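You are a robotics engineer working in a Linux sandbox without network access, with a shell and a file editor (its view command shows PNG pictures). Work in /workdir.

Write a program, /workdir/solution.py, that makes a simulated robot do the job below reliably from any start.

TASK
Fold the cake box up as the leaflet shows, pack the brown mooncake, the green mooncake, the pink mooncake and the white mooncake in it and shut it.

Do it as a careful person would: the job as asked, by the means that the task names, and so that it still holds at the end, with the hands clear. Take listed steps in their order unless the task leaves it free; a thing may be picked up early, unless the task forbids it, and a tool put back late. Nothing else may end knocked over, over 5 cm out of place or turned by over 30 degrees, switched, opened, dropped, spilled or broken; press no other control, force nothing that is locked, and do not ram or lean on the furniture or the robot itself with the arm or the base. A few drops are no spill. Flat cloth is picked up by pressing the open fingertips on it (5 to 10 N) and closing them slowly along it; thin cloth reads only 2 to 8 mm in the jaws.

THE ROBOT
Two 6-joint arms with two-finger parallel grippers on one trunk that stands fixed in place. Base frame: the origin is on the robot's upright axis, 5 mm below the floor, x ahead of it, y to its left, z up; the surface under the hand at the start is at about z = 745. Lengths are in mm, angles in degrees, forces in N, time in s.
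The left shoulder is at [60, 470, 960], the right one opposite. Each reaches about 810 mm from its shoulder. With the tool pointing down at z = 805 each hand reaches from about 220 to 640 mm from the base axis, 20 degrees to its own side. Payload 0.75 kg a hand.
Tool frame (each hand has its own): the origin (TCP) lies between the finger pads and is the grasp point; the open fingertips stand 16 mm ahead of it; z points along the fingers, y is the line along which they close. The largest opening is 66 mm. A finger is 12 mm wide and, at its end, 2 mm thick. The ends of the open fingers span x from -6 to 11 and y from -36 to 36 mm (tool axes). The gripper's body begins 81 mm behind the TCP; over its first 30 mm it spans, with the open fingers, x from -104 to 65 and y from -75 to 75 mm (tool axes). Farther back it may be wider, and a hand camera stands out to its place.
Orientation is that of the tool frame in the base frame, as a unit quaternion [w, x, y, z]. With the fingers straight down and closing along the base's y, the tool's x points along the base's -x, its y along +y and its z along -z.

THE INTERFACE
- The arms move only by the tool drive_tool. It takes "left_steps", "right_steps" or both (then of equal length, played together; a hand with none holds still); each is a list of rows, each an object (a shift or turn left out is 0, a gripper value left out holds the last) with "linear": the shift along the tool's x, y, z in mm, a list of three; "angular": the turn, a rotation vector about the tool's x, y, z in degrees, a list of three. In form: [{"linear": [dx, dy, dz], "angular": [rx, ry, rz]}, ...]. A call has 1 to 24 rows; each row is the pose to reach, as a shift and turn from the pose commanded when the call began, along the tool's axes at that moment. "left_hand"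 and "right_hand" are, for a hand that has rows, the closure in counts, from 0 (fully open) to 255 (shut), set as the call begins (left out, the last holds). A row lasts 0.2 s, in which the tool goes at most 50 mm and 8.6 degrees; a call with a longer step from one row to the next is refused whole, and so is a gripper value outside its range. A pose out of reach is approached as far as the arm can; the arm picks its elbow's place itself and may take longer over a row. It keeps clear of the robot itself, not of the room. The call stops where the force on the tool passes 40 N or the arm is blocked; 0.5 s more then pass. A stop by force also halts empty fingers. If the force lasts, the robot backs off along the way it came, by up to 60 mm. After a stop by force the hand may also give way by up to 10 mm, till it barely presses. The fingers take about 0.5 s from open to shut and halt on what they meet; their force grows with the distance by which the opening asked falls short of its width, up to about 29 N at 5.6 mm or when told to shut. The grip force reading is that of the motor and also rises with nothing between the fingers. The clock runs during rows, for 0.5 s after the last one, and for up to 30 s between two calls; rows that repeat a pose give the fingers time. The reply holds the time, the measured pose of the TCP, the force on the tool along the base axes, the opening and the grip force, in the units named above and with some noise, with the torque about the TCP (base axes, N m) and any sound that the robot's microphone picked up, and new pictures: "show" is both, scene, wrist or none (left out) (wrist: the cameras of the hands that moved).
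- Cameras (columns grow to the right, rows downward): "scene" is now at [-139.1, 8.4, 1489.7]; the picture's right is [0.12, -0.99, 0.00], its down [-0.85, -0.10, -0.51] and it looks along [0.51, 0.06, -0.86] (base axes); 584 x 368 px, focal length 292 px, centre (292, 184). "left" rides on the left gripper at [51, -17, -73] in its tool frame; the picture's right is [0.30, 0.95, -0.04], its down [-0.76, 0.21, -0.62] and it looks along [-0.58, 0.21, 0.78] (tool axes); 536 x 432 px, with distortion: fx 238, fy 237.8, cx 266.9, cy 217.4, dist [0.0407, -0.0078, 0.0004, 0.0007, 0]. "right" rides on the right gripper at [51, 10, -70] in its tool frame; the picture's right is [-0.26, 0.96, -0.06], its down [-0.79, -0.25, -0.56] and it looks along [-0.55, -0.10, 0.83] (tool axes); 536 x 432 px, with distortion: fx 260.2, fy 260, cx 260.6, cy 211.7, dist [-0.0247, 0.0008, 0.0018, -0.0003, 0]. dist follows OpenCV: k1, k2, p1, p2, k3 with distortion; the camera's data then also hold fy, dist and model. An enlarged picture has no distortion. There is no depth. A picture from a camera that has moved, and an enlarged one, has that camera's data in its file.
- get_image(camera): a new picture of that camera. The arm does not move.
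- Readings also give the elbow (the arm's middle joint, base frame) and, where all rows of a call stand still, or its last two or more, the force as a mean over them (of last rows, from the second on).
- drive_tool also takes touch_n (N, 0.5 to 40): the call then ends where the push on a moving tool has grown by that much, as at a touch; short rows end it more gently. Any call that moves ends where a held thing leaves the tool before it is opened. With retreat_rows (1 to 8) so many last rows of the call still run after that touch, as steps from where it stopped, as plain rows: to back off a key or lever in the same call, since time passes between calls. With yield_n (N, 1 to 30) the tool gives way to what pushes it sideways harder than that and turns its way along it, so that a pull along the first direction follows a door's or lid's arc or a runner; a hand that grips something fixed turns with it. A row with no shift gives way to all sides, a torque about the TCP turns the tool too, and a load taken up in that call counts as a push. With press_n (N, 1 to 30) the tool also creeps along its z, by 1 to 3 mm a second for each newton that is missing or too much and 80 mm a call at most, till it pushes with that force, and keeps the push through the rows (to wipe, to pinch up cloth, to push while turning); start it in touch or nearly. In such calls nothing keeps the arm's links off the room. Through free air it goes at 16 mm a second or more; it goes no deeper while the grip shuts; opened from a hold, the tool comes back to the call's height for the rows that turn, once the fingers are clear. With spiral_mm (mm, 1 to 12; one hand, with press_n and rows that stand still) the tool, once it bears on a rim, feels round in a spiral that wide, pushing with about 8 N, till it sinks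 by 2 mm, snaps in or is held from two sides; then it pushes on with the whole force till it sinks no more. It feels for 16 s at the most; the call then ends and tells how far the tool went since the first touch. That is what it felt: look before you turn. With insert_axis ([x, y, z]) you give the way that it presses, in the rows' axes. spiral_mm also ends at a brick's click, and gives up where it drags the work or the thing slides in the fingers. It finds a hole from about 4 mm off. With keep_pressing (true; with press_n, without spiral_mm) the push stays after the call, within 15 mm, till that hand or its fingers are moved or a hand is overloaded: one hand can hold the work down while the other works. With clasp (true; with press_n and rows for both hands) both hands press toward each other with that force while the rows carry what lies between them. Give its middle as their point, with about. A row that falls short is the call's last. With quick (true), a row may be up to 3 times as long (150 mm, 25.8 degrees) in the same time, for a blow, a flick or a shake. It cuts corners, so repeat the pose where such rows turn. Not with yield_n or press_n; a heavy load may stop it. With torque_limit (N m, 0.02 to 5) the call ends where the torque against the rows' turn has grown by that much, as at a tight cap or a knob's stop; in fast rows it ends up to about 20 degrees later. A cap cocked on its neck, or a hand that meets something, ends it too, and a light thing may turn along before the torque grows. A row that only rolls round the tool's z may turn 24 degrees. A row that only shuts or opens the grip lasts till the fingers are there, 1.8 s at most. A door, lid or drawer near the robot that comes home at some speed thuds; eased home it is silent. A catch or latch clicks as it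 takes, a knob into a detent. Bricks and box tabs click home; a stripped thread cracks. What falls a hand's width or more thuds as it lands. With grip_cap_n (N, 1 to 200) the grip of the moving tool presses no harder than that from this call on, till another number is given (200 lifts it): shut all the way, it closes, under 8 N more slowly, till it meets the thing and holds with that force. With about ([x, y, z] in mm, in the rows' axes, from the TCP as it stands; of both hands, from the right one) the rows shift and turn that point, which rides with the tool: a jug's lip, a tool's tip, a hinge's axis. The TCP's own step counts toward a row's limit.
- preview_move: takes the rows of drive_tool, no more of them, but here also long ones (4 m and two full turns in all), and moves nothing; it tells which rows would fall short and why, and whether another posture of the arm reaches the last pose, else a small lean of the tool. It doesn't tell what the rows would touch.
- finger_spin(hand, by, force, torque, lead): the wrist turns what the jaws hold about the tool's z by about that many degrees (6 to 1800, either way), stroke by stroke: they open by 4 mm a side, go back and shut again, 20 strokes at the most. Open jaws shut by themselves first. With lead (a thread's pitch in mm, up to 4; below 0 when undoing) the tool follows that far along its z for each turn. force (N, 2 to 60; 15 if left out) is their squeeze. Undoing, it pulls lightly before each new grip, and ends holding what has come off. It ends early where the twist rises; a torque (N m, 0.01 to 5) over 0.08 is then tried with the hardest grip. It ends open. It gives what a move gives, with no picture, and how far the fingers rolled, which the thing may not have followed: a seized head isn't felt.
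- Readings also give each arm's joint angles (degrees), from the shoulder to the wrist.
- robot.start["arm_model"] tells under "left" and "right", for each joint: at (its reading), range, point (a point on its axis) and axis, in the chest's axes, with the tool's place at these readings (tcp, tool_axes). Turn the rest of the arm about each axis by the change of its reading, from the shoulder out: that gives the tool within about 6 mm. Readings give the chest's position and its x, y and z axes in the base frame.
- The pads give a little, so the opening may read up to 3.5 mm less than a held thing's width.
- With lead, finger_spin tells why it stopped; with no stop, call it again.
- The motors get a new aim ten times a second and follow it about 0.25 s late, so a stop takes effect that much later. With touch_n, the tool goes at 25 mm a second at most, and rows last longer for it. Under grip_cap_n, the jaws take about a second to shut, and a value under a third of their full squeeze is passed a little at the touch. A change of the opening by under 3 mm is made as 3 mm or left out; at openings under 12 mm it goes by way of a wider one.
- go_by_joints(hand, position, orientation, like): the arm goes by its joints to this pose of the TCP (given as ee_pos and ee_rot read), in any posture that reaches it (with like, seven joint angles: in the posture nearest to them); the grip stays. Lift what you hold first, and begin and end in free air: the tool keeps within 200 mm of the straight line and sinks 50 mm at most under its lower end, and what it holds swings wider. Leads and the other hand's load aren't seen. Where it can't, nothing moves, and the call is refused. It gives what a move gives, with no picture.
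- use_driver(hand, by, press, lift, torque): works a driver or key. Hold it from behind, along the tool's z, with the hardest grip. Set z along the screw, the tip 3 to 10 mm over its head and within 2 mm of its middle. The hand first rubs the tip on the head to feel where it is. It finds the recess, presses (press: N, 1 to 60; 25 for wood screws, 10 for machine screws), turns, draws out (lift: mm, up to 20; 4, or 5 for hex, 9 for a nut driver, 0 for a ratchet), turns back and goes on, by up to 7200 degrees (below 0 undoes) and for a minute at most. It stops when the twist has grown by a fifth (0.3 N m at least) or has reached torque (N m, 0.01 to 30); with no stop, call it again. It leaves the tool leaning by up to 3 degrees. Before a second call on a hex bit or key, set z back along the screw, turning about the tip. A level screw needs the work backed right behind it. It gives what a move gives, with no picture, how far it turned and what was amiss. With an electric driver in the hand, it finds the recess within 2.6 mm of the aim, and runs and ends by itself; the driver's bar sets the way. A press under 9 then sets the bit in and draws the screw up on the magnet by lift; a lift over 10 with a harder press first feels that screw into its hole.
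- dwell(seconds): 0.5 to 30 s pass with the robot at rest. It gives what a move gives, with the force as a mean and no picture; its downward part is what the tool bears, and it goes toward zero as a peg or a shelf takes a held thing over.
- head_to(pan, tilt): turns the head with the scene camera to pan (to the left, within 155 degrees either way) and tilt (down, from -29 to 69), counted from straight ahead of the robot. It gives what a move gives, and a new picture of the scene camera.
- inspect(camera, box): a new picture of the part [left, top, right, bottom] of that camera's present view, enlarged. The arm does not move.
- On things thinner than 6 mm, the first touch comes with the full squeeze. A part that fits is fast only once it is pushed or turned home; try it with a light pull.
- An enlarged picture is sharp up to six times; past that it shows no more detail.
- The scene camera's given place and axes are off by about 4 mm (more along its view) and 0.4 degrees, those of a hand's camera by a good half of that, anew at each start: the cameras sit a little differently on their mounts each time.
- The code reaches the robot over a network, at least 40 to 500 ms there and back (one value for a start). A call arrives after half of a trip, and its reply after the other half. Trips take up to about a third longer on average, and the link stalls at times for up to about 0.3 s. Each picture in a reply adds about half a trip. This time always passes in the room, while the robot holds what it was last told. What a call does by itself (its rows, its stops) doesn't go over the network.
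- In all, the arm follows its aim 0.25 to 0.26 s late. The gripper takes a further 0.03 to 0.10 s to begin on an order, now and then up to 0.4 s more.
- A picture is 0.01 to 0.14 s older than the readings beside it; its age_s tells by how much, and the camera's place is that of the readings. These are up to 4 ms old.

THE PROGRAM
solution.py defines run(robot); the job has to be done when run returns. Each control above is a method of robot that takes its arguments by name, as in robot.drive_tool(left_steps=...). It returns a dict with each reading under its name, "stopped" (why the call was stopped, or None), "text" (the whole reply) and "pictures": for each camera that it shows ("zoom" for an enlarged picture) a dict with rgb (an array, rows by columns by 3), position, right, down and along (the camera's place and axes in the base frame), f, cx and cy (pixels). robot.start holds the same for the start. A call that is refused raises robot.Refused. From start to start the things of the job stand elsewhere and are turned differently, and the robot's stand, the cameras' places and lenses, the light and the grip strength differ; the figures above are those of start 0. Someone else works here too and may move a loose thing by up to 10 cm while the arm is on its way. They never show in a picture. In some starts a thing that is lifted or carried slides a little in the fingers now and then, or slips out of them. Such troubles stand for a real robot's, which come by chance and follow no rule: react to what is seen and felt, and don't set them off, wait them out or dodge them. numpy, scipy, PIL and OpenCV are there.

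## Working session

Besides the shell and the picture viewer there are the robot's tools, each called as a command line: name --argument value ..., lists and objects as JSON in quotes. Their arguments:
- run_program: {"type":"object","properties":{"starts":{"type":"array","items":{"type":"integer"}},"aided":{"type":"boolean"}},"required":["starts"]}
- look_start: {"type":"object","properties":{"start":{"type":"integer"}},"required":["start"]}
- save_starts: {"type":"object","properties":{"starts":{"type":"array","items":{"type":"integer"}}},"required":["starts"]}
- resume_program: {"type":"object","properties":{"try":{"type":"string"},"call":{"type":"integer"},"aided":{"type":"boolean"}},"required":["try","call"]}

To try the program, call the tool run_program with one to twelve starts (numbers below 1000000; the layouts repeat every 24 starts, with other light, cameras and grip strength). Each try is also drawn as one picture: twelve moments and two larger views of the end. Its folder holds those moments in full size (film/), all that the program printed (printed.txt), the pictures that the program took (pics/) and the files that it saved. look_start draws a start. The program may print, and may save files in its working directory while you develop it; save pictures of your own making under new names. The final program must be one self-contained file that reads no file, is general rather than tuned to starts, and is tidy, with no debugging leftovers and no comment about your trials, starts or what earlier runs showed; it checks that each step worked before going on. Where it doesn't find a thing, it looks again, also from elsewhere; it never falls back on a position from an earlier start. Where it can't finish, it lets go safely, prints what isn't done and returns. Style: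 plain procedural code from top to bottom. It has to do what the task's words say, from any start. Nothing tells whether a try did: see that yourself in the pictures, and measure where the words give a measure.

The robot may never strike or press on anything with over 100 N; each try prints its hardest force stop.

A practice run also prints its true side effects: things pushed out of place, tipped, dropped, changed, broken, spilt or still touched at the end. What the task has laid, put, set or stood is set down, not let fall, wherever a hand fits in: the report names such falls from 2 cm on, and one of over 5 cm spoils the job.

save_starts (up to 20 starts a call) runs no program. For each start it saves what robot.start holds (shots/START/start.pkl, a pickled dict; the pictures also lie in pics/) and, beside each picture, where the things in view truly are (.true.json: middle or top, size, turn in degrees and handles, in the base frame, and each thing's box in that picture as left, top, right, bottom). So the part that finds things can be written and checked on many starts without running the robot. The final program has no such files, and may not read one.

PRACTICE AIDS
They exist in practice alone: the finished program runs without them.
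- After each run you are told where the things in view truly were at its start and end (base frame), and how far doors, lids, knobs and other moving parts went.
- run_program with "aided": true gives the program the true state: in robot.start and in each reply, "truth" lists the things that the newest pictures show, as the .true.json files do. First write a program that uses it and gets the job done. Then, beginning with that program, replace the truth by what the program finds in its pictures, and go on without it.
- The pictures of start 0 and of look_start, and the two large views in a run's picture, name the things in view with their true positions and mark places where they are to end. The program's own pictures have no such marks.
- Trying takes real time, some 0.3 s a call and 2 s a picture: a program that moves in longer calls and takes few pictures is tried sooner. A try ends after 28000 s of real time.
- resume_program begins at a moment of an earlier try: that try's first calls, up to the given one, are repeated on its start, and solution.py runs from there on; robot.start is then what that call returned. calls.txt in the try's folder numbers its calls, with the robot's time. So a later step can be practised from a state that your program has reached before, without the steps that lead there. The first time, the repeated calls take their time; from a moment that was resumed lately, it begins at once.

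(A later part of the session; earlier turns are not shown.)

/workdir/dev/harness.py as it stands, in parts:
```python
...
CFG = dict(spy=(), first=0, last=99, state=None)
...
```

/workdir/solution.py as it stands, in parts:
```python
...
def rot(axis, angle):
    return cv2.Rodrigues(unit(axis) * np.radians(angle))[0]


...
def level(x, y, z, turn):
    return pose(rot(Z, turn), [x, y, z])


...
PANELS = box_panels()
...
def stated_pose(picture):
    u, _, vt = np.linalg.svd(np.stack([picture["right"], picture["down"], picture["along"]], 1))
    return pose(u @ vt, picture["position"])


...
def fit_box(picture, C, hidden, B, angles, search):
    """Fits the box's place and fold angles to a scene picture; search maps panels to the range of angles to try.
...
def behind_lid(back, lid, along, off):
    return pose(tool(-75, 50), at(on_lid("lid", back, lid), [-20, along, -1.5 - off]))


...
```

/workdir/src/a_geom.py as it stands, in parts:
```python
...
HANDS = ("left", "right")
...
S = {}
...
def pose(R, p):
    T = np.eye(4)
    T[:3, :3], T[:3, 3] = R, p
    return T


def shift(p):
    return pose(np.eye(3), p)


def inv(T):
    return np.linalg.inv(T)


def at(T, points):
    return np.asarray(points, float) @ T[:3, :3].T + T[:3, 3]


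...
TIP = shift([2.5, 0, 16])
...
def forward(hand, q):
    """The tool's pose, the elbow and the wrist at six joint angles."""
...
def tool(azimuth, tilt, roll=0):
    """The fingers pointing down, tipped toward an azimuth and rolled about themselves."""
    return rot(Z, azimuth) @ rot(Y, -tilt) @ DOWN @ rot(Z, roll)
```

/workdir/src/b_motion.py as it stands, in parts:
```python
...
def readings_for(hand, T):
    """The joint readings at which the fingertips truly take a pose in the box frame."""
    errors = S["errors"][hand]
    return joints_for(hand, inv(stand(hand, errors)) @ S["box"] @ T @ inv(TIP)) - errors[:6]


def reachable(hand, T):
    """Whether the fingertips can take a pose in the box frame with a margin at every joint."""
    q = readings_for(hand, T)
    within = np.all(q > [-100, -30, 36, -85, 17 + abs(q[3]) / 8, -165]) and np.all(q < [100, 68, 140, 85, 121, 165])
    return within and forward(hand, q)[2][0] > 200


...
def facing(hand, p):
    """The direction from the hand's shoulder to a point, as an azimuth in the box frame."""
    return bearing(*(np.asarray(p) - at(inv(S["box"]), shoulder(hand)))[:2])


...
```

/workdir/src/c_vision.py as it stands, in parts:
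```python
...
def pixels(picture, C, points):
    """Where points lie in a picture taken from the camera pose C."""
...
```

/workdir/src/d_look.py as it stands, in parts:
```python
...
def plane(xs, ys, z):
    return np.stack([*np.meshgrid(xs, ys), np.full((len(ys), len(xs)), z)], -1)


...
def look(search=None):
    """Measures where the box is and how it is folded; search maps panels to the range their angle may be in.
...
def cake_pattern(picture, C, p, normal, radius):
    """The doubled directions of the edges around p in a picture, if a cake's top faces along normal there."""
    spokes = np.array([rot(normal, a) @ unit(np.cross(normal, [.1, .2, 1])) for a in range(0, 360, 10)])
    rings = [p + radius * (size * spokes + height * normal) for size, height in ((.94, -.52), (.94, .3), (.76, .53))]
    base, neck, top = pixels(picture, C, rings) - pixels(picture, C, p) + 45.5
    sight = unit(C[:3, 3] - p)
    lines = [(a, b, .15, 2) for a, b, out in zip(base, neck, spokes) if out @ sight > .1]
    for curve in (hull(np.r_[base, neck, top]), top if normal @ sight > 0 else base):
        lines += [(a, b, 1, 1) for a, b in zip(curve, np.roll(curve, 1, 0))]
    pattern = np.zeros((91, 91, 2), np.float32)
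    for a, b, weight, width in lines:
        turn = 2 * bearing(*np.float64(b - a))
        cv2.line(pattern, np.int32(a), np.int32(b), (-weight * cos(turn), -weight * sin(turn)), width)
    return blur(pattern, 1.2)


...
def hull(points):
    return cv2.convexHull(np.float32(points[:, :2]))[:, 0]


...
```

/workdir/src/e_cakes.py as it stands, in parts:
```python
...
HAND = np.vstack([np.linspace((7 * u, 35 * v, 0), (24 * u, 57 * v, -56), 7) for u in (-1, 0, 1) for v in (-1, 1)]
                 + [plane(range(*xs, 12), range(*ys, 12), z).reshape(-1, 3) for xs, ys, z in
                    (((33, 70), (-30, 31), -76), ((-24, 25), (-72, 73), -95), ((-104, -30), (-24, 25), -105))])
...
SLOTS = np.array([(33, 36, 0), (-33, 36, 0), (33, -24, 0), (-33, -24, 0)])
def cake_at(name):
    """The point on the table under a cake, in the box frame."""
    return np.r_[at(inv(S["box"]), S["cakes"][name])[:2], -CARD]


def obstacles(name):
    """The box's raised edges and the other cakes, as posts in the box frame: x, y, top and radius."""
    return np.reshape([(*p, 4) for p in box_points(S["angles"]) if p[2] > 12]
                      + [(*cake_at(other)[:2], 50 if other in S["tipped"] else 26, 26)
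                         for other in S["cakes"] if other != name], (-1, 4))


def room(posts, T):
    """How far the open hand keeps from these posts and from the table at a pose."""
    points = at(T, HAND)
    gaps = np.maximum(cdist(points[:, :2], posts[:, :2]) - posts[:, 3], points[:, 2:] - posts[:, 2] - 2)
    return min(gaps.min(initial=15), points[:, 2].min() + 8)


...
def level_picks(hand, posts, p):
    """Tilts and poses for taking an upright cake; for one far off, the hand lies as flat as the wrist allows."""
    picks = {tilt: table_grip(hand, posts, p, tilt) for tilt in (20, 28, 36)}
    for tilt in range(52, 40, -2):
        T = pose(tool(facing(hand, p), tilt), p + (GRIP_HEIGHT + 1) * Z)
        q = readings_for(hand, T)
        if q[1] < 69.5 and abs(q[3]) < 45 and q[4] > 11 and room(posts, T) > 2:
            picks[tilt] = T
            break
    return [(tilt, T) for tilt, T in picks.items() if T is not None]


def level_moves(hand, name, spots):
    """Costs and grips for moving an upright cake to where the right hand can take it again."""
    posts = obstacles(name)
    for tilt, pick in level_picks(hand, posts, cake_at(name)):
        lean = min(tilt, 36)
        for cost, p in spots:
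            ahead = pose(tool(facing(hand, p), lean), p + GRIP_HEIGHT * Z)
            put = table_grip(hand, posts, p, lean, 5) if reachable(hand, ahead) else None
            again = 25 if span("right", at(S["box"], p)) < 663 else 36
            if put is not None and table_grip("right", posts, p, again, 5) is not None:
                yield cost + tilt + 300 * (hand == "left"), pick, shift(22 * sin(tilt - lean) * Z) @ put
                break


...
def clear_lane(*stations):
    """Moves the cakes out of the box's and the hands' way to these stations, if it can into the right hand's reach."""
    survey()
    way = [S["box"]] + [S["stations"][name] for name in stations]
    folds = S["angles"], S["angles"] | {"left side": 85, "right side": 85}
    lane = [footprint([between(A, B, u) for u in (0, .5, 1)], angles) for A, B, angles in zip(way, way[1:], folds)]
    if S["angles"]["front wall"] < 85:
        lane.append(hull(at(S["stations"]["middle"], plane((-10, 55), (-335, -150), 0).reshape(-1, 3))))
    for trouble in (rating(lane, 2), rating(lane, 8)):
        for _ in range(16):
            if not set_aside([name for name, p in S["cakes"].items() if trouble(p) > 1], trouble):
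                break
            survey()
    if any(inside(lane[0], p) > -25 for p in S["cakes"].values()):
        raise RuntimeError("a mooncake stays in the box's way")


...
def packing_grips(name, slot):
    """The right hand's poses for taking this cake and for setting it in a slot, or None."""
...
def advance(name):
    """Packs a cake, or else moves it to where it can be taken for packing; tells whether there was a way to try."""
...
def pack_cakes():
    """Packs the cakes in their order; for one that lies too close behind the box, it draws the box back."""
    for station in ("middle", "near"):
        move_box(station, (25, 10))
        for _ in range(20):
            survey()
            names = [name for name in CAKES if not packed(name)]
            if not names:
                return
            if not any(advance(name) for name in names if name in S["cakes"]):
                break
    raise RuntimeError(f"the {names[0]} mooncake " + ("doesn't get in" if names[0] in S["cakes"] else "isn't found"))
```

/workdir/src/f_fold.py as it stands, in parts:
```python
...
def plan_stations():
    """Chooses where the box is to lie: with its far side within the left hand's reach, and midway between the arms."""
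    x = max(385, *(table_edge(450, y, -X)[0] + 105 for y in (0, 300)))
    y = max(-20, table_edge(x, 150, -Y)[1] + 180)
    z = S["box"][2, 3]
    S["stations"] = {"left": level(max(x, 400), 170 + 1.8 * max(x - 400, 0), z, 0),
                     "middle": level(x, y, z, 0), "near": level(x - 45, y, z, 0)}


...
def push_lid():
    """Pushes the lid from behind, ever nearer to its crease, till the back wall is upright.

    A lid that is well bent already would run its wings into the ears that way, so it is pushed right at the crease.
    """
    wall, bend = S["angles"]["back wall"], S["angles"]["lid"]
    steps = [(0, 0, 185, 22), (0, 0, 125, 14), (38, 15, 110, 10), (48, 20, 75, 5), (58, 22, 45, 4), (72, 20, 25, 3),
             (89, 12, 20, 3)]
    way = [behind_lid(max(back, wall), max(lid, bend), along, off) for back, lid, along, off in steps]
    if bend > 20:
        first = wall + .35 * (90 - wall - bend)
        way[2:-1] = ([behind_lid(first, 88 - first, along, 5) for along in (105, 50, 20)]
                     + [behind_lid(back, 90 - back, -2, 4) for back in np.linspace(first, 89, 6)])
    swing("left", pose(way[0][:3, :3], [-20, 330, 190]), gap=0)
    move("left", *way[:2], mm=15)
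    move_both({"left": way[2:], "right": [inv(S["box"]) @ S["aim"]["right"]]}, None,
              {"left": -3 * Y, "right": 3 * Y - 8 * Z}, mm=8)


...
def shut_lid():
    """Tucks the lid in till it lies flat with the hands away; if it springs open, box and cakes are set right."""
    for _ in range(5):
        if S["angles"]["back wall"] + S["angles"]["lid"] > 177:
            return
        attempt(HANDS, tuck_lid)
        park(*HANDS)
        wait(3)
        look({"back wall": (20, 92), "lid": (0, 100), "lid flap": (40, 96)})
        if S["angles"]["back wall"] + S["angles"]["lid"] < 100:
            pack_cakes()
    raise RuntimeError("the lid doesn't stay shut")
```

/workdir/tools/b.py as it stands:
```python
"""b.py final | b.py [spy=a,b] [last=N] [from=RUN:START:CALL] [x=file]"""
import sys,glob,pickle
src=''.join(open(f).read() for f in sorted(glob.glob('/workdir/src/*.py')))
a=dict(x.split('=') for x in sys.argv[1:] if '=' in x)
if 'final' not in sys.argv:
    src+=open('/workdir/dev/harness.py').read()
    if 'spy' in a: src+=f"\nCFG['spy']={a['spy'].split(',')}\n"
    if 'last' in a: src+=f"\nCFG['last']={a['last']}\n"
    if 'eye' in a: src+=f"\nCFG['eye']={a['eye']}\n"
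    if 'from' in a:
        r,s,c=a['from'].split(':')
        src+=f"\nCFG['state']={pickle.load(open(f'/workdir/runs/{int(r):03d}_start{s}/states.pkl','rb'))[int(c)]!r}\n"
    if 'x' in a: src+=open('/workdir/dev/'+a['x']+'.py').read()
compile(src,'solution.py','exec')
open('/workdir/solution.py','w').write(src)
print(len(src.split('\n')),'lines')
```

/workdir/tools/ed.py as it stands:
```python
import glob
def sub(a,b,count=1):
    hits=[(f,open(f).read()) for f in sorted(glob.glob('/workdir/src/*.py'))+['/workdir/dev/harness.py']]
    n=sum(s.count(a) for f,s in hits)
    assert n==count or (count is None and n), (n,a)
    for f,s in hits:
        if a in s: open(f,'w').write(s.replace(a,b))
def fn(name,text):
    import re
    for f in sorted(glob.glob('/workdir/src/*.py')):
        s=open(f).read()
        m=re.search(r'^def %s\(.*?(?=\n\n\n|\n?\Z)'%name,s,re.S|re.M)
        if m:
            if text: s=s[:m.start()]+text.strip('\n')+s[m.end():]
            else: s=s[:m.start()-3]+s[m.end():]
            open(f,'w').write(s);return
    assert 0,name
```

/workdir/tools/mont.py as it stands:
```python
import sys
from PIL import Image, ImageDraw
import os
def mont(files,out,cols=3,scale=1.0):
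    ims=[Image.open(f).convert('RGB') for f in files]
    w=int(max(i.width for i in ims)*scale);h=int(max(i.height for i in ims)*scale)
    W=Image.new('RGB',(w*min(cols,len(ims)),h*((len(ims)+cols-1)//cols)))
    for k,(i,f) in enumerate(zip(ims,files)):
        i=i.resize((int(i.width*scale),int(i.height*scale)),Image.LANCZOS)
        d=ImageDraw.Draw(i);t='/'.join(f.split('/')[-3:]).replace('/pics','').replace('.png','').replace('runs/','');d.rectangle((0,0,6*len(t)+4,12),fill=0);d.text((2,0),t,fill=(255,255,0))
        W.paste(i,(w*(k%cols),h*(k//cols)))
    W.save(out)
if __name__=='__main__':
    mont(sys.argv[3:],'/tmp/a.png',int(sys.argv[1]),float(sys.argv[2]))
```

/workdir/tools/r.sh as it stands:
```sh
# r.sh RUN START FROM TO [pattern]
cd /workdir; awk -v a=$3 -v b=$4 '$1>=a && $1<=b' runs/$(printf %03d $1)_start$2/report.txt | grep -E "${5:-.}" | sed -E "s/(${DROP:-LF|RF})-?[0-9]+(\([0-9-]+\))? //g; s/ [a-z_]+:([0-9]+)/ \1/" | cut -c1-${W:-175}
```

View /tmp/a.png

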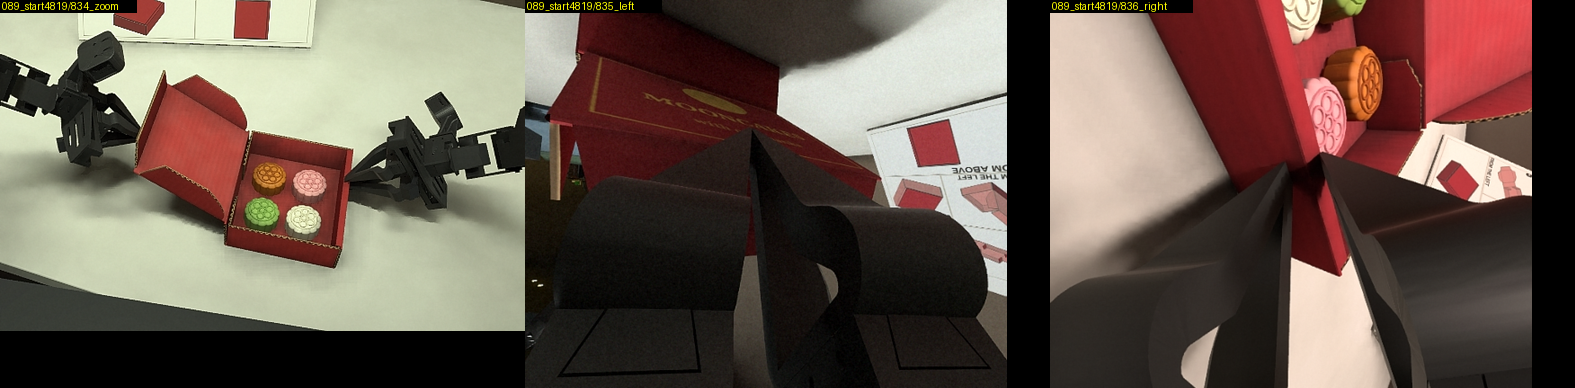

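```bash
cd /workdir && cat > dev/probe_push.py <<'EOF'

def run(robot):
    w, x, y, z = robot.start["left_ee_rot"]
    R = Rotation.from_quat([x, y, z, w]).as_matrix()

    def state(tag, r):
        T = {}
        for t in robot.inspect(camera="scene", box=[235, 115, 385, 230])["truth"]:
            T[t["name"].replace("cake box ", "")] = t
        print(tag, [round(v) for v in r["left_ee_pos"]], [round(v) for v in r["left_force"]], *(f"{k}{T[k]['now']:.0f}" for k in ("back wall", "lid") if k in T), T.get("cake box", {}).get("centre"), r["stopped"] and "STOP")
        return T
    T = state("start", robot.start)
    wall, bend = WB
    P = [rot(Z, -4) @ behind_lid(max(b, wall), max(l, bend), a, o)[:3, 3] for b, l, a, o in PATH]
    for k, (a, b) in enumerate(zip(P, P[1:])):
        n = int(np.linalg.norm(b - a) / 16) + 1
        for half in range(2):
            r = robot.drive_tool(left_steps=[{"linear": (R.T @ (b - a) * (i + 1) / n / 2).tolist()} for i in range(n)])
            state(f"{k}.{half}", r)
            if r["stopped"]:
                return
EOF
cat > tools/pp.sh <<'EOF'
cd /workdir; cat src/*.py > solution.py; printf "\nWB=$1\nPATH=$2\n" >> solution.py; cat dev/probe_push.py >> solution.py
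EOF
sh tools/pp.sh "(37,8)" "[(0,0,125,14),(38,15,110,10),(48,20,75,5),(58,22,45,4),(72,20,25,3)]"; python3 -c "compile(open('/workdir/solution.py').read(),'s','exec')"
```

```text
(no output)
```

resume_program --try "088_start4819" --call 767 --aided true

```text
start 4819: the program ran to its end; ended at 1886 s after 11 calls; force stops 1, the hardest at 40 N; side effects: cake box front is still touched; cake box roll is still touched; cake box lid is still touched; cake box flap is still touched; picture: runs/090_start4819/film.png
truly, at the start (base frame, mm): cake box middle [445.0, 139.0, 735.0], turned -22.0 degrees; brown mooncake middle [321.0, -91.0, 747.0], turned 128.0 degrees; cake box inside top [445.0, 141.0, 736.0], turned -22.0 degrees; green mooncake middle [432.0, -260.0, 747.0], turned 152.0 degrees; pink mooncake middle [500.0, -95.0, 747.0], turned -105.0 degrees; white mooncake middle [281.0, -143.0, 747.0], turned -46.0 degrees; cake box left front ear middle [302.0, 87.0, 735.0], turned to -0.0 degrees (shut 90.0, open 0.0); cake box left side middle [341.0, 182.0, 735.0], turned to -0.0 degrees (shut 90.0, open 0.0); cake box front wall middle [406.0, 45.0, 735.0], turned to -0.0 degrees (shut 90.0, open 0.0); cake box wall top middle [395.0, 18.0, 735.0], turned to -0.0 degrees (shut 90.0, open 0.0); cake box inner wall middle [384.0, -8.0, 735.0], turned to -0.0 degrees (shut 90.0, open 0.0); cake box left back ear middle [380.0, 276.0, 735.0], turned to 0.0 degrees (shut 90.0, open 0.0); cake box back wall middle [483.0, 234.0, 735.0], turned to -0.0 degrees (shut 90.0, open 0.0); cake box right front ear middle [509.0, 2.0, 735.0], turned to -0.0 degrees (shut 90.0, open 0.0); cake box right side middle [548.0, 97.0, 735.0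], turned to -0.0 degrees (shut 90.0, open 0.0); cake box right back ear middle [587.0, 191.0, 735.0], turned to 0.0 degrees (shut 90.0, open 0.0)
truly, at the end (base frame, mm): cake box middle [412.0, -54.0, 735.0], turned -2.0 degrees; brown mooncake middle [447.0, -25.0, 750.0], turned 150.0 degrees; cake box inside top [413.0, -53.0, 736.0], turned -2.0 degrees; green mooncake middle [378.0, -23.0, 750.0], turned -127.0 degrees; pink mooncake middle [445.0, -80.0, 750.0], turned -17.0 degrees; white mooncake middle [379.0, -77.0, 750.0], turned -2.0 degrees; cake box lid flap middle [419.0, 155.0, 864.0], turned to 61.1 degrees (shut 90.0, open 0.0); cake box wall top middle [410.0, -127.0, 786.0], turned to 86.1 degrees (shut 90.0, open 0.0); cake box right front ear middle [468.0, -129.0, 761.0], turned to 90.1 degrees (shut 90.0, open 0.0); cake box front wall middle [410.0, -131.0, 760.0], turned to 90.5 degrees (shut 90.0, open 0.0); cake box inner wall middle [410.0, -124.0, 761.0], turned to 93.2 degrees (shut 90.0, open 0.0); cake box lid middle [417.0, 88.0, 814.0], turned to -65.9 degrees (shut 90.0, open 0.0); cake box left front ear middle [353.0, -126.0, 761.0], turned to 90.1 degrees (shut 90.0, open 0.0); cake box left lid wing middle [334.0, 86.0, 833.0], turned to 88.1 degrees (shut 90.0, open 0.0); cake box right side middle [499.0, -57.0, 760.0], turned to 89.1 degrees (shut 90.0, open 0.0); cake box right lid wing middle [500.0, 80.0, 833.0], turned to 86.3 degrees (shut 90.0, open 0.0)
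truly, parts that move: cake box left front ear turns from 90 (shut) to 0 (open) degrees: -0 at the start, -19.3 to 147.7 on the way, 90.1 at the end; cake box left side turns from 90 (shut) to 0 (open) degrees: -0 at the start, -0 to 143.1 on the way, 89.1 at the end; cake box front wall turns from 90 (shut) to 0 (open) degrees: -0 at the start, -2.2 to 91.8 on the way, 90.5 at the end; cake box wall top turns from 90 (shut) to 0 (open) degrees: -0 at the start, -0.1 to 88.5 on the way, 86.1 at the end; cake box inner wall turns from 90 (shut) to 0 (open) degrees: -0 at the start, -0 to 123.5 on the way, 93.2 at the end; cake box left back ear turns from 90 (shut) to 0 (open) degrees: 0 at the start, -19.3 to 148.2 on the way, 85.3 at the end; cake box back wall turns from 90 (shut) to 0 (open) degrees: -0 at the start, -1.4 to 90.5 on the way, 40.5 at the end; cake box right front ear turns from 90 (shut) to 0 (open) degrees: -0 at the start, -14.3 to 148.5 on the way, 90.1 at the end
start [376, 219, 858] [-10, 20, 15] lid-3 [392.0, -31.0, 735.0] None
0.0 [380, 208, 861] [-4, 13, 7] lid-36 [394.0, -33.0, 735.0] None
0.1 [373, 189, 861] [-4, 9, 6] lid-59 [393.0, -33.0, 735.0] None
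1.0 [381, 185, 854] [-9, 29, 14] lid-64 [399.0, -39.0, 735.0] None
1.1 [390, 173, 851] [-8, 35, 15] lid-65 [411.0, -52.0, 735.0] None
2.0 [391, 175, 846] [2, 1, -2] lid-66 [412.0, -55.0, 735.0] STOP
```

```bash
cd /workdir && cp dev/final_087.py solution.py && python3 tools/mont.py 2 0.9 $(ls runs/090_start4819/pics/*_zoom.png | head -2); cat > /tmp/v.py <<'EOF'
import json,glob,numpy as np,cv2
exec(''.join(open(f).read() for f in sorted(glob.glob('/workdir/src/*.py'))))
d='/workdir/runs/088_start4819/pics/'
def load(n):
    p=json.load(open(d+f'{n}_zoom.json'));p['rgb']=cv2.imread(d+f'{n}_zoom.png')[...,::-1].copy();return p
A={a:89 for a in PANELS if 'ear' in a or 'side' in a}|{'front wall':89.5,'wall top':84,'inner wall':95,'left wing':88,'right wing':87,'lid flap':60,'back wall':46,'lid':20}
B=level(392,-31,736.5,-4)
p=load(759);C=stated_pose(p);h=np.zeros(p['rgb'].shape[:2],bool)
B,A,m=fit_box(p,C,h,B,A,{"back wall":(0,92),"lid":(-8,48)});print(759,B[:2,3].round(),round(A['back wall']),round(A['lid']),round(m,3))
for n in (760,776,791,807,822):
    p=load(n);w=A['back wall']
    B,A,m=fit_box(p,C,h,B,A,{"back wall":(w-16,w+16)});print(n,B[:2,3].round(),round(A['back wall']),round(A['lid']),round(m,3))
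EOF
python3 /tmp/v.py
```

```text
759 [395. -21.] 34 9 0.01
760 [395. -21.] 34 9 0.009
776 [395. -21.] 34 9 0.01
791 [395. -21.] 34 9 0.047
807 [395. -21.] 34 9 0.054
822 [395. -21.] 34 9 0.093
```

View /tmp/a.png

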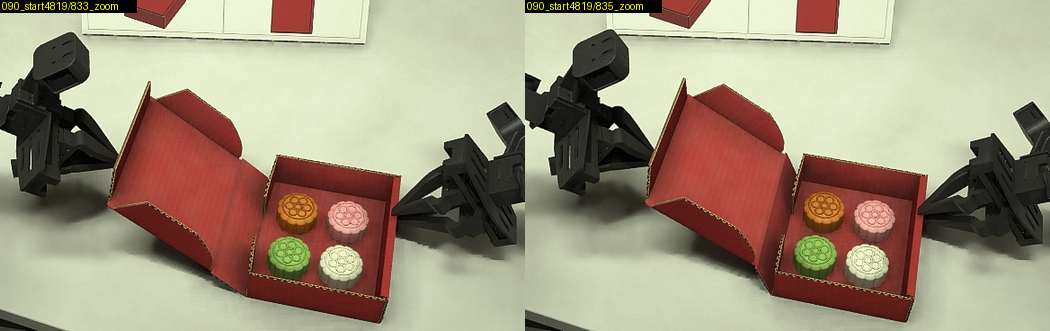

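```bash
cd /workdir && cat > /tmp/v.py <<'EOF'
import pickle,glob,numpy as np
a,b=[],[]
for d in sorted(glob.glob('/workdir/runs/06[4-9]*')+glob.glob('/workdir/runs/07[0-4]*')):
    try: L=pickle.load(open(d+'/looks.pkl','rb'))
    except Exception: continue
    for l in L:
        T=l['truth']
        if l['search'] and list(l['search'])==['back wall','lid'] and all(k in T and T[k]['n']>=l['n']-6 for k in ('back wall','lid')):
            t=T['back wall']['now']+T['lid']['now'];e=l['angles']['back wall']+l['angles']['lid']
            (a if l['search']['back wall'][1]<40 else b).append((round(t),round(e-t,1)))
print('after lift',sorted(a));print('after push',sorted(b))
EOF
python3 /tmp/v.py | sed 's/np.float64//g; s/[(),]//g'
python3 - <<'EOF'
import sys;sys.path.insert(0,'tools')
from ed import *
sub('''    steps = [(0, 0, 185, 22), (0, 0, 125, 14), (38, 15, 110, 10), (48, 20, 75, 5), (58, 22, 45, 4), (72, 20, 25, 3),
             (89, 12, 20, 3)]
''','''    under = np.clip(1.2 * (wall + bend), 14, 28)
    steps = [(wall, bend, 185, under + 8), (wall, bend, 125, under), (38, 15, 110, 10), (48, 20, 75, 5),
             (58, 22, 45, 4), (72, 20, 25, 3), (89, 12, 20, 3)]
''')
sub('''look({"back wall": (20, 92), "lid": (0, 100), "lid flap": (40, 96)})''','''look({"back wall": (20, 92), "lid": (-32, 100), "lid flap": (40, 96)})''')
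EOF
cat > /tmp/v2.py <<'EOF'
import json,glob,pickle,numpy as np,cv2,multiprocessing
exec(''.join(open(f).read() for f in sorted(glob.glob('/workdir/src/*.py'))))
cv2.setNumThreads(1)
def load(f):
    p=json.load(open(f[:-3]+'json'));p['rgb']=cv2.imread(f)[...,::-1].copy();return p
A={a:89 for a in PANELS if 'ear' in a or 'side' in a}|{'front wall':89.5,'wall top':84,'inner wall':95,'left wing':88,'right wing':87}
se={"back wall": (20, 92), "lid": (-32, 100), "lid flap": (40, 96)}
p=load('/workdir/runs/088_start4819/pics/846_zoom.png');C=stated_pose(p)
h=np.zeros(p['rgb'].shape[:2],np.uint8)
for c in ((445,-32),(378,-28),(441,-92),(375,-88)):
    q=np.array([c[0]+3,c[1]+10,750.]);cv2.circle(h,pixels(p,C,q).astype(int),int(32*p['f']/at(inv(C),q)[2]),1,-1)
for B0 in (level(395,-21,736.5,-4),level(414,-56,736.5,-3)):
  for sh in (.5,.2):
    B,a,m=fit_box(p,C,h>0,B0,A|{k:l+sh*(u-l) for k,(l,u) in se.items()},se);print(sh,B[:2,3].round(),[round(a[k]) for k in se],round(m,3))
def one(d):
    try: l=pickle.load(open(d+'/looks.pkl','rb'))[-1]
    except Exception: return
    if not l['search'] or l['search'].get('lid')!=(0,100): return
    p=l['pic'];hid=np.unpackbits(l['hidden'])[:p['rgb'][...,0].size].reshape(p['rgb'].shape[:2])>0
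    B,a,m=fit_box(p,l['C'],hid,l['before'][0],l['before'][1]|{k:(x+y)/2 for k,(x,y) in se.items()},se)
    return f"{l['angles']['back wall']+l['angles']['lid']:.0f}>{a['back wall']+a['lid']:.0f}/{m:.2f}"
with multiprocessing.Pool(3) as P: print(*[r for r in P.map(one,sorted(glob.glob('/workdir/runs/06[6-9]*')+glob.glob('/workdir/runs/07[0-4]*')),1) if r])
EOF
python3 /tmp/v2.py
```

```text
after lift []
after push [0 -3.0 0 -2.7 0 -2.5 0 -2.4 0 -2.0 0 -1.9 0 -1.7 0 -1.6 37 1.0 38 1.8 39 2.0 40 0.8 40 1.0 40 1.1 40 1.2 40 1.2 40 1.3 40 1.4 40 1.5 40 1.6 40 1.6 40 1.7 40 1.8 40 1.9 40 2.1 40 2.1 40 2.2 40 2.6 40 2.7 41 1.3 41 1.7 41 2.0 42 1.5 42 1.6 43 0.8 43 2.2 43 2.2 44 1.1 44 1.5 44 2.1 44 2.4 45 0.9 45 2.0 45 5.7 47 0.5 48 3.0 55 0.2]
0.5 [414. -17.] [85, -27, 111] 0.264
0.2 [414. -17.] [85, -27, 111] 0.264
0.5 [422. -61.] [38, -28, 62] 0.012
0.2 [420. -55.] [59, -32, 47] 0.132
185>183/0.02 182>184/0.03 184>184/0.02 182>184/0.03 184>184/0.02 181>184/0.01 185>183/0.02 182>186/0.03 182>183/0.01 180>184/0.01 185>185/0.02 183>183/0.01 183>183/0.02 185>185/0.02 184>184/0.02 183>184/0.01 185>184/0.01 181>181/0.01 184>183/0.01 183>184/0.01 184>182/0.01 184>183/0.01 183>184/0.01 183>181/0.01 184>184/0.01 184>184/0.02 184>184/0.01 185>184/0.02 184>183/0.02
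```

```bash
cd /workdir && python3 tools/b.py spy=push_lid
```

```text
1965 lines
```

run_program --starts '[4819,4810]' --aided true

```text
start 4819: the program ran to its end; ended at 4095 s after 1759 calls; force stops 0; side effects: none; picture: runs/091_start4819/film.png
truly, at the start (base frame, mm): cake box middle [445.0, 139.0, 735.0], turned -22.0 degrees; brown mooncake middle [321.0, -91.0, 747.0], turned 128.0 degrees; cake box inside top [445.0, 141.0, 736.0], turned -22.0 degrees; green mooncake middle [432.0, -260.0, 747.0], turned 152.0 degrees; pink mooncake middle [500.0, -95.0, 747.0], turned -105.0 degrees; white mooncake middle [281.0, -143.0, 747.0], turned -46.0 degrees; cake box left front ear middle [302.0, 87.0, 735.0], turned to -0.0 degrees (shut 90.0, open 0.0); cake box left side middle [341.0, 182.0, 735.0], turned to -0.0 degrees (shut 90.0, open 0.0); cake box front wall middle [406.0, 45.0, 735.0], turned to -0.0 degrees (shut 90.0, open 0.0); cake box wall top middle [395.0, 18.0, 735.0], turned to -0.0 degrees (shut 90.0, open 0.0); cake box inner wall middle [384.0, -8.0, 735.0], turned to -0.0 degrees (shut 90.0, open 0.0); cake box left back ear middle [380.0, 276.0, 735.0], turned to 0.0 degrees (shut 90.0, open 0.0); cake box back wall middle [483.0, 234.0, 735.0], turned to -0.0 degrees (shut 90.0, open 0.0); cake box right front ear middle [509.0, 2.0, 735.0], turned to -0.0 degrees (shut 90.0, open 0.0); cake box right side middle [548.0, 97.0, 735.0], turned to -0.0 degrees (shut 90.0, open 0.0); cake box right back ear middle [587.0, 191.0, 735.0], turned to 0.0 degrees (shut 90.0, open 0.0)
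truly, at the end (base frame, mm): cake box middle [338.0, -23.0, 735.0], turned 0.0 degrees; brown mooncake middle [226.0, -74.0, 747.0], turned 126.0 degrees; cake box inside top [338.0, -21.0, 736.0], turned 0.0 degrees; green mooncake middle [487.0, -342.0, 747.0], turned 170.0 degrees; pink mooncake middle [488.0, -261.0, 747.0], turned -79.0 degrees; white mooncake middle [536.0, -401.0, 747.0], turned -174.0 degrees; cake box left side middle [252.0, -23.0, 760.0], turned to 89.1 degrees (shut 90.0, open 0.0); cake box left front ear middle [281.0, -96.0, 761.0], turned to 89.6 degrees (shut 90.0, open 0.0); cake box wall top middle [338.0, -97.0, 786.0], turned to 80.3 degrees (shut 90.0, open 0.0); cake box inner wall middle [338.0, -93.0, 762.0], turned to 98.8 degrees (shut 90.0, open 0.0); cake box left back ear middle [280.0, 53.0, 761.0], turned to 85.3 degrees (shut 90.0, open 0.0); cake box front wall middle [338.0, -100.0, 760.0], turned to 89.5 degrees (shut 90.0, open 0.0); cake box left lid wing middle [256.0, 142.0, 827.0], turned to 87.6 degrees (shut 90.0, open 0.0); cake box back wall middle [339.0, 74.0, 750.0], turned to 38.0 degrees (shut 90.0, open 0.0); cake box right back ear middle [397.0, 52.0, 761.0], turned to 85.1 degrees (shut 90.0, open 0.0); cake box right side middle [425.0, -23.0, 760.0], turned to 89.1 degrees (shut 90.0, open 0.0)
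truly, parts that move: cake box left front ear turns from 90 (shut) to 0 (open) degrees: -0 at the start, -17.7 to 147.6 on the way, 89.6 at the end; cake box left side turns from 90 (shut) to 0 (open) degrees: -0 at the start, -0 to 142.6 on the way, 89.1 at the end; cake box front wall turns from 90 (shut) to 0 (open) degrees: -0 at the start, -3 to 92.1 on the way, 89.5 at the end; cake box wall top turns from 90 (shut) to 0 (open) degrees: -0 at the start, -0.1 to 88.7 on the way, 80.3 at the end; cake box inner wall turns from 90 (shut) to 0 (open) degrees: -0 at the start, -0 to 120.2 on the way, 98.8 at the end; cake box left back ear turns from 90 (shut) to 0 (open) degrees: 0 at the start, -17.7 to 148.5 on the way, 85.3 at the end; cake box back wall turns from 90 (shut) to 0 (open) degrees: -0 at the start, -1.8 to 90.5 on the way, 38 at the end; cake box right front ear turns from 90 (shut) to 0 (open) degrees: -0 at the start, -16.8 to 147.5 on the way, 89.6 at the end
FAILED 1759 RuntimeError("the brown mooncake doesn't get in")

start 4810: the program ran to its end; ended at 1782 s after 792 calls; force stops 0; side effects: none; picture: runs/091_start4810/film.png
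truly, at the start (base frame, mm): cake box middle [355.0, 234.0, 743.0], turned 9.0 degrees; brown mooncake middle [397.0, -174.0, 755.0], turned 35.0 degrees; cake box inside top [354.0, 236.0, 744.0], turned 9.0 degrees; green mooncake middle [455.0, -39.0, 755.0], turned 93.0 degrees; pink mooncake middle [501.0, 11.0, 755.0], turned -102.0 degrees; white mooncake middle [336.0, 18.0, 755.0], turned 82.0 degrees; cake box inner wall middle [379.0, 76.0, 743.0], turned to -0.0 degrees (shut 90.0, open 0.0); cake box wall top middle [375.0, 104.0, 743.0], turned to -0.0 degrees (shut 90.0, open 0.0); cake box left front ear middle [260.0, 115.0, 743.0], turned to -0.0 degrees (shut 90.0, open 0.0); cake box front wall middle [371.0, 133.0, 743.0], turned to -0.0 degrees (shut 90.0, open 0.0); cake box back wall middle [339.0, 335.0, 743.0], turned to 0.0 degrees (shut 90.0, open 0.0); cake box left side middle [244.0, 217.0, 743.0], turned to -0.0 degrees (shut 90.0, open 0.0); cake box right side middle [466.0, 251.0, 743.0], turned to -0.0 degrees (shut 90.0, open 0.0); cake box right front ear middle [481.0, 150.0, 743.0], turned to -0.0 degrees (shut 90.0, open 0.0); cake box left back ear middle [228.0, 317.0, 743.0], turned to 0.0 degrees (shut 90.0, open 0.0); cake box right back ear middle [450.0, 352.0, 743.0], turned to 0.0 degrees (shut 90.0, open 0.0)
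truly, at the end (base frame, mm): cake box middle [378.0, -27.0, 743.0], turned -3.0 degrees; brown mooncake middle [411.0, 9.0, 758.0], turned 53.0 degrees; cake box inside top [378.0, -25.0, 744.0], turned -3.0 degrees; green mooncake middle [348.0, 11.0, 758.0], turned 73.0 degrees; white mooncake middle [345.0, -47.0, 758.0], turned 69.0 degrees
truly, parts that move: cake box inner wall turns from 90 (shut) to 0 (open) degrees: -0 at the start, -0 to 123 on the way, 93.4 at the end; cake box wall top turns from 90 (shut) to 0 (open) degrees: -0 at the start, -0.1 to 88.1 on the way, 85.8 at the end; cake box left front ear turns from 90 (shut) to 0 (open) degrees: -0 at the start, -24.8 to 148 on the way, 89.6 at the end; cake box front wall turns from 90 (shut) to 0 (open) degrees: -0 at the start, -2.7 to 92 on the way, 89.4 at the end; cake box back wall turns from 90 (shut) to 0 (open) degrees: 0 at the start, -2.8 to 90.5 on the way, 88 at the end; cake box left side turns from 90 (shut) to 0 (open) degrees: -0 at the start, -0 to 145.1 on the way, 89.1 at the end; cake box right side turns from 90 (shut) to 0 (open) degrees: -0 at the start, -0 to 141.8 on the way, 89.4 at the end; cake box right front ear turns from 90 (shut) to 0 (open) degrees: -0 at the start, -15 to 147.4 on the way, 89.6 at the end
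done
```

```bash
cd /workdir && cp dev/final_087.py solution.py; W=150 sh tools/r.sh 91 4819 28 110 ' S | K |!!| P | C ' | head -24; echo ...; W=150 sh tools/r.sh 91 4819 1725 1760 | tail -12 | cut -c1-150; grep -E "push_lid|behind" runs/091_start4810/report.txt | sed -E 's/(LF|RF|LS|RS|LB|RB|FW|WT|IW)-?[0-9]+(\([0-9-]+\))? //g' | cut -c1-170
```

```text
31 C True [10, 10, 2] -0.3,-0.4,0.0,-0.2,3.2,-0.9 0.8,-0.1,0.0,-1.3,-1.3,2.2 z 736.8 736.5
34 S brown 246,-76(2,0) green 436,-260(4,0) pink 502,-94(2,1) white 283,-142(2,1)
34 P left 400,170 middle 385,-20 near 340,-20
37 S brown 246,-76(2,0) green 436,-260(4,0) pink 502,-94(2,1) white 283,-142(2,1)
52 S green 492,-342(5,0) brown 246,-76(2,0) pink 502,-94(2,1) white 283,-142(2,1)
67 S green 492,-342(5,0) pink 492,-261(4,0) brown 246,-76(2,0) white 283,-142(2,1)
83 S green 492,-342(5,0) pink 492,-261(4,0) brown 246,-76(2,0) white 542,-401(6,0)
...
1731 S green 492,-342(5,0) pink 493,-260(5,1) white 542,-401(6,0) brown 227,-74(1,0)*
1733 !! 1032  left hand out of reach, approached as far as the arm can: row 1 (row 1: the arm would meet the robot's body; short by 6.0 mm and 0.0 deg
1733 !! attempt failed carry a pose was out of reach
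1741 L 947 t4047 at 340,-22,0 m0.00 LS89 RS89 LB86 RB86 FW90 WT84 IW95 BW36 LID1 LW88 RW88 FL60 | box -2,-1,-1 y-0 t0
1743 S green 492,-342(5,0) pink 493,-260(5,1) white 542,-401(6,0) brown 227,-74(1,0)*
1745 !! 1032  left hand out of reach, approached as far as the arm can: row 2 (row 2: the arm would meet the robot's body; short by 22.0 mm and 0.0 de
1745 !! attempt failed carry a pose was out of reach
1753 L 947 t4077 at 340,-22,0 m0.00 LS89 RS89 LB86 RB86 FW90 WT84 IW95 BW36 LID1 LW88 RW88 FL60 | box -2,-1,-1 y-0 t0
1755 S green 492,-342(5,0) pink 493,-260(5,1) white 542,-401(6,0) brown 227,-74(1,0)*
1757 !! 1032  left hand out of reach, approached as far as the arm can: row 1 (row 1: the arm would meet the robot's body; short by 6.0 mm and 0.0 deg
1757 !! attempt failed carry a pose was out of reach
1759 !! FAILED the brown mooncake doesn't get in
677 . push_lid:1650 | l -19.1,330.5,188.4 e 0.9,0.5,-1.6 g0/15 F 1,-1,-5 | RW90 FL56 box 1,3,1 y1 t0
679 . push_lid:1651 | l -19.6,254.9,21.4 e 0.4,2.7,-0.9 g0/15 F -1,2,1 | LW90 RW90 FL56 box 1,3,1 y1 t0
682 . push_lid:1652 | l -19.0,76.5,73.2 e 1.0,-1.6,3.4 g0/15 F 0,3,1 | r 30.5,-75.1,46.0 e 1.5,0.5,-1.0 g13/4 F 4,2,4 | BW90 LID12 LW90 FL56 box 1,3,1 y1 t0
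761 . push_lid:1650 | l -21.1,331.3,187.2 e -1.1,1.3,-2.8 g0/15 F 1,-0,-2 | BW41 FL56 box 1,4,1 y1 t0
763 . push_lid:1651 | l -20.9,230.0,91.1 e -0.9,1.2,-1.1 g0/15 F -1,1,-0 | LW90 RW90 FL56 box 1,4,1 y1 t0
765 . push_lid:1652 | l -18.6,77.7,72.7 e 1.4,-0.4,2.8 g0/16 F -3,7,4 | r 31.2,-73.2,46.0 e 1.2,-0.2,-1.0 g13/3 F 4,1,4 | BW90 LID12 LW90 RW90 FL56 box 1,4,1 y1 t0
```

```bash
cd /workdir && awk '$1>83 && $1<860' runs/091_start4819/report.txt | grep -E ' S |!!|==' | sed -E 's/(green|pink|white) [0-9,()-]+ ?//g; s/ out of reach, approached as far as the arm can//' | cut -c1-130 | head -24; python3 - <<'EOF'
import glob,pickle,numpy as np
exec(''.join(open(f).read() for f in sorted(glob.glob('/workdir/src/*.py'))))
np.set_printoptions(suppress=True,precision=0)
st=pickle.load(open('/workdir/runs/091_start4819/states.pkl','rb'));print(list(st))
k,n,keep=pickle.loads(st[max(st)]);S.update(keep)
for c in ((246,-76),(227,-74)):
    p=np.r_[at(inv(S['box']),[*c,0])[:2],-3]
    for tilt in (0,10,20):
      for turn in (0,25):
        T=pose(tool(facing('right',p)+turn,tilt),p+12*Z);q=readings_for('right',T)
        print(c,tilt,turn,q,forward('right',q)[2],reachable('right',T),round(room(obstacles('brown'),T)))
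EOF
```

```text
130 == step 1 t369 real 486
156 !! lift_panel:1382 stopped in row 1 (left hand): the held thing left the tool; the commanded pose is now the measured one
158 !! lift_panel:1382 stopped in row 1 (left hand): the held thing left the tool; the commanded pose is now the measured one
160 !! lift_panel:1382 stopped in row 1 (left hand): the held thing left the tool; the commanded pose is now the measured one
223 !! lift_panel:1382 stopped in row 1 (left hand): the held thing left the tool; the commanded pose is now the measured one
227 !! lift_panel:1382 stopped in row 1 (left hand): the held thing left the tool; the commanded pose is now the measured one
264 == step 2 t668 real 982
268 S brown 246,-75(2,1) 
365 == step 3 t933 real 1444
368 S brown 246,-75(2,1) 
434 !! roll_front:1509 stopped in row 2 (right hand): the held thing left the tool; the commanded pose is now the measured one
436 !! roll_front:1516 stopped in row 1 (right hand): the held thing left the tool; the commanded pose is now the measured one
450 !! press_tabs:1539  heard: click, click
464 == step 4 t1157 real 1816
467 S brown 246,-75(2,1) 
508 !! lift_panel:1382 stopped in row 1 (left hand): the held thing left the tool; the commanded pose is now the measured one
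641 !! lift_panel:1382 stopped in row 1 (left hand): the held thing left the tool; the commanded pose is now the measured one
643 !! lift_panel:1382 stopped in row 1 (left hand): the held thing left the tool; the commanded pose is now the measured one
645 !! lift_panel:1382 stopped in row 1 (left hand): the held thing left the tool; the commanded pose is now the measured one
669 == step 5 t1613 real 2479
698 == step 6 t1693 real 2606
701 S brown 246,-75(2,1) 
704 !! carry:1066  right hand: row 3 (row 3: the arm would meet the robot's body; short by 9.0 mm and 0.0 degrees)
704 !! attempt failed carry a pose was out of reach
[130, 264, 365, 464, 669, 698]
(246, -76) 0 0 [64. 35. 99.  1. 47. -2.] [252. -77. 961.] True -2
(246, -76) 0 25 [ 64.  35.  99.   1.  47. -27.] [251. -76. 961.] True -4
(246, -76) 10 0 [ 64.  31. 109.   1.  32.  -2.] [ 236. -110.  958.] True -1
(246, -76) 10 25 [ 62.  31. 108.  10.  33. -36.] [ 250. -114.  958.] True -2
(246, -76) 20 0 [ 64.  28. 117.   1.  16.  -2.] [ 220. -143.  949.] False -2
(246, -76) 20 25 [ 59.  29. 116.  31.  21. -58.] [ 250. -150.  949.] True -2
(227, -74) 0 0 [ 66.  35. 100.   1.  46.  -2.] [233. -74. 961.] True 5
(227, -74) 0 25 [ 67.  35. 100.   1.  46. -27.] [232. -74. 961.] True 5
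(227, -74) 10 0 [ 66.  30. 110.   1.  31.  -2.] [ 218. -109.  958.] True 8
(227, -74) 10 25 [ 64.  31. 109.  10.  33. -36.] [ 233. -112.  958.] True 6
(227, -74) 20 0 [ 66.  28. 119.   1.  15.  -2.] [ 203. -142.  949.] False 9
(227, -74) 20 25 [ 62.  28. 117.  32.  21. -59.] [ 234. -148.  949.] False 7
```

```bash
cd /workdir && grep -h "robot's body" runs/0[5-9]*/report.txt | sed -E 's/^[0-9]+ !! ([a-z_]+):[0-9]+ +(left|right).*short by ([0-9]+).*/\1 \2 \3/' | sort | uniq -c | sort -rn | head -8; python3 - <<'EOF'
import glob,pickle,numpy as np
exec(''.join(open(f).read() for f in sorted(glob.glob('/workdir/src/*.py'))))
np.set_printoptions(suppress=True,precision=0)
st=pickle.load(open('/workdir/runs/091_start4819/states.pkl','rb'))
k,n,keep=pickle.loads(st[698]);S.update(keep)
def show(tag,h,T):
    q=readings_for(h,T);F,e,w=forward(h,q);P=at(F@TIP,HAND);m=P[P[:,0].argmin()]
    print(tag,h,'q',q,'elbow',e,'wrist',w,'hand nearest',m)
show('pack','right',packing_grips('brown',SLOTS[0])[0])
S['cakes']['brown'][:2]=227,-74;S['box']=level(340,-22,S['box'][2,3],0)
for h in HANDS:
    for t,T in level_picks(h,obstacles('brown'),cake_at('brown')): show(t,h,T)
EOF
```

```text
      7 centred left 20
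      7 carry right 3
      6 carry right 11
      6 carry right 10
      5 centred left 6
      4 centred left 21
      4 carry right 8
      4 carry right 5
pack right q [ 72.  41.  91. -19.  61. 128.] elbow [ 133. -240. 1148.] wrist [201. -27. 949.] hand nearest [158. -92. 829.]
20 left q [ 73.  45.  82.   6.  31. -14.] elbow [ 136.  226. 1128.] wrist [206.  -3. 948.] hand nearest [139. -35. 826.]
```

```bash
cd /workdir && python3 - <<'EOF'
import sys;sys.path.insert(0,'tools')
from ed import *
sub('''    """Whether the fingertips can take a pose in the box frame with a margin at every joint."""''','''    """Whether the fingertips can take a pose in the box frame with a margin at every joint and to the trunk."""''')
sub('''    return within and forward(hand, q)[2][0] > 200
''','''    wrist = forward(hand, q)[2]
    return within and wrist[0] > 200 and np.hypot(*wrist[:2]) > 240
''')
sub('''for tilt in (20, 28, 36)}''','''for tilt in (10, 20, 28, 36)}''')
sub('''yield cost + tilt + 300 * (hand == "left"), pick''','''yield cost + abs(tilt - 20) + 300 * (hand == "left"), pick''')
sub('''    if S["angles"]["front wall"] < 85:
        lane.append(hull(at(S["stations"]["middle"], plane((-10, 55), (-335, -150), 0).reshape(-1, 3))))
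''','''    toward_robot, before_wall = ((-250, 0), (-110, 310)), ((-10, 55), (-335, -150))
    for xs, ys in [toward_robot, before_wall] if S["angles"]["front wall"] < 85 else [toward_robot]:
        lane.append(hull(at(S["stations"]["middle"], plane(xs, ys, 0).reshape(-1, 3))))
''')
sub('''                     "middle": level(x, y, z, 0), "near": level(x - 45, y, z, 0)}''','''                     "middle": level(x, y, z, 0), "near": level(x - 45, y, z, 0), "far": level(x + 45, y, z, 0)}''')
sub('''    """Packs the cakes in their order; for one that lies too close behind the box, it draws the box back."""
    for station in ("middle", "near"):
''','''    """Packs the cakes in their order; from one that lies too close beside the box, it draws the box away."""
    station = "middle"
    for _ in range(2):
''')
sub('''            if not any(advance(name) for name in names if name in S["cakes"]):
                break
''','''            if not any(advance(name) for name in names if name in S["cakes"]):
                break
        station = "far" if any(cake_at(name)[0] < -90 for name in S["cakes"]) else "near"
''')
EOF
cat > dev/xfar.py <<'EOF'

_k, _n, _keep = pickle.loads(CFG['state'])
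_keep['stations']['far'] = shift(45 * X) @ _keep['stations']['middle']
CFG['state'] = pickle.dumps((_k, _n, _keep))
EOF
python3 tools/b.py from=91:4819:698 x=xfar spy=push_lid
```

```text
1975 lines
```

resume_program --try "091_start4819" --call 698 --aided true

```text
start 4819: the program ran to its end; ended at 1987 s after 115 calls; force stops 0; side effects: none; picture: runs/092_start4819/film.png
truly, at the start (base frame, mm): cake box middle [445.0, 139.0, 735.0], turned -22.0 degrees; brown mooncake middle [321.0, -91.0, 747.0], turned 128.0 degrees; cake box inside top [445.0, 141.0, 736.0], turned -22.0 degrees; green mooncake middle [432.0, -260.0, 747.0], turned 152.0 degrees; pink mooncake middle [500.0, -95.0, 747.0], turned -105.0 degrees; white mooncake middle [281.0, -143.0, 747.0], turned -46.0 degrees; cake box left front ear middle [302.0, 87.0, 735.0], turned to -0.0 degrees (shut 90.0, open 0.0); cake box left side middle [341.0, 182.0, 735.0], turned to -0.0 degrees (shut 90.0, open 0.0); cake box front wall middle [406.0, 45.0, 735.0], turned to -0.0 degrees (shut 90.0, open 0.0); cake box wall top middle [395.0, 18.0, 735.0], turned to -0.0 degrees (shut 90.0, open 0.0); cake box inner wall middle [384.0, -8.0, 735.0], turned to -0.0 degrees (shut 90.0, open 0.0); cake box left back ear middle [380.0, 276.0, 735.0], turned to 0.0 degrees (shut 90.0, open 0.0); cake box back wall middle [483.0, 234.0, 735.0], turned to -0.0 degrees (shut 90.0, open 0.0); cake box right front ear middle [509.0, 2.0, 735.0], turned to -0.0 degrees (shut 90.0, open 0.0); cake box right side middle [548.0, 97.0, 735.0], turned to -0.0 degrees (shut 90.0, open 0.0); cake box right back ear middle [587.0, 191.0, 735.0], turned to 0.0 degrees (shut 90.0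, open 0.0)
truly, at the end (base frame, mm): cake box middle [373.0, -28.0, 735.0], turned -3.0 degrees; brown mooncake middle [408.0, 6.0, 750.0], turned -137.0 degrees; cake box inside top [373.0, -26.0, 736.0], turned -3.0 degrees; pink mooncake middle [407.0, -55.0, 750.0], turned -17.0 degrees
truly, parts that move: cake box left front ear turns from 90 (shut) to 0 (open) degrees: -0 at the start, -17.7 to 147.6 on the way, 89.6 at the end; cake box left side turns from 90 (shut) to 0 (open) degrees: -0 at the start, -0 to 142.6 on the way, 89.1 at the end; cake box front wall turns from 90 (shut) to 0 (open) degrees: -0 at the start, -3 to 92.1 on the way, 89.4 at the end; cake box wall top turns from 90 (shut) to 0 (open) degrees: -0 at the start, -0.1 to 88.7 on the way, 85.9 at the end; cake box inner wall turns from 90 (shut) to 0 (open) degrees: -0 at the start, -0 to 120.2 on the way, 93.2 at the end; cake box left back ear turns from 90 (shut) to 0 (open) degrees: 0 at the start, -17.7 to 148.5 on the way, 89.7 at the end; cake box back wall turns from 90 (shut) to 0 (open) degrees: -0 at the start, -1.8 to 90.5 on the way, 89.6 at the end; cake box right front ear turns from 90 (shut) to 0 (open) degrees: -0 at the start, -16.8 to 147.5 on the way, 89.6 at the end
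done
```

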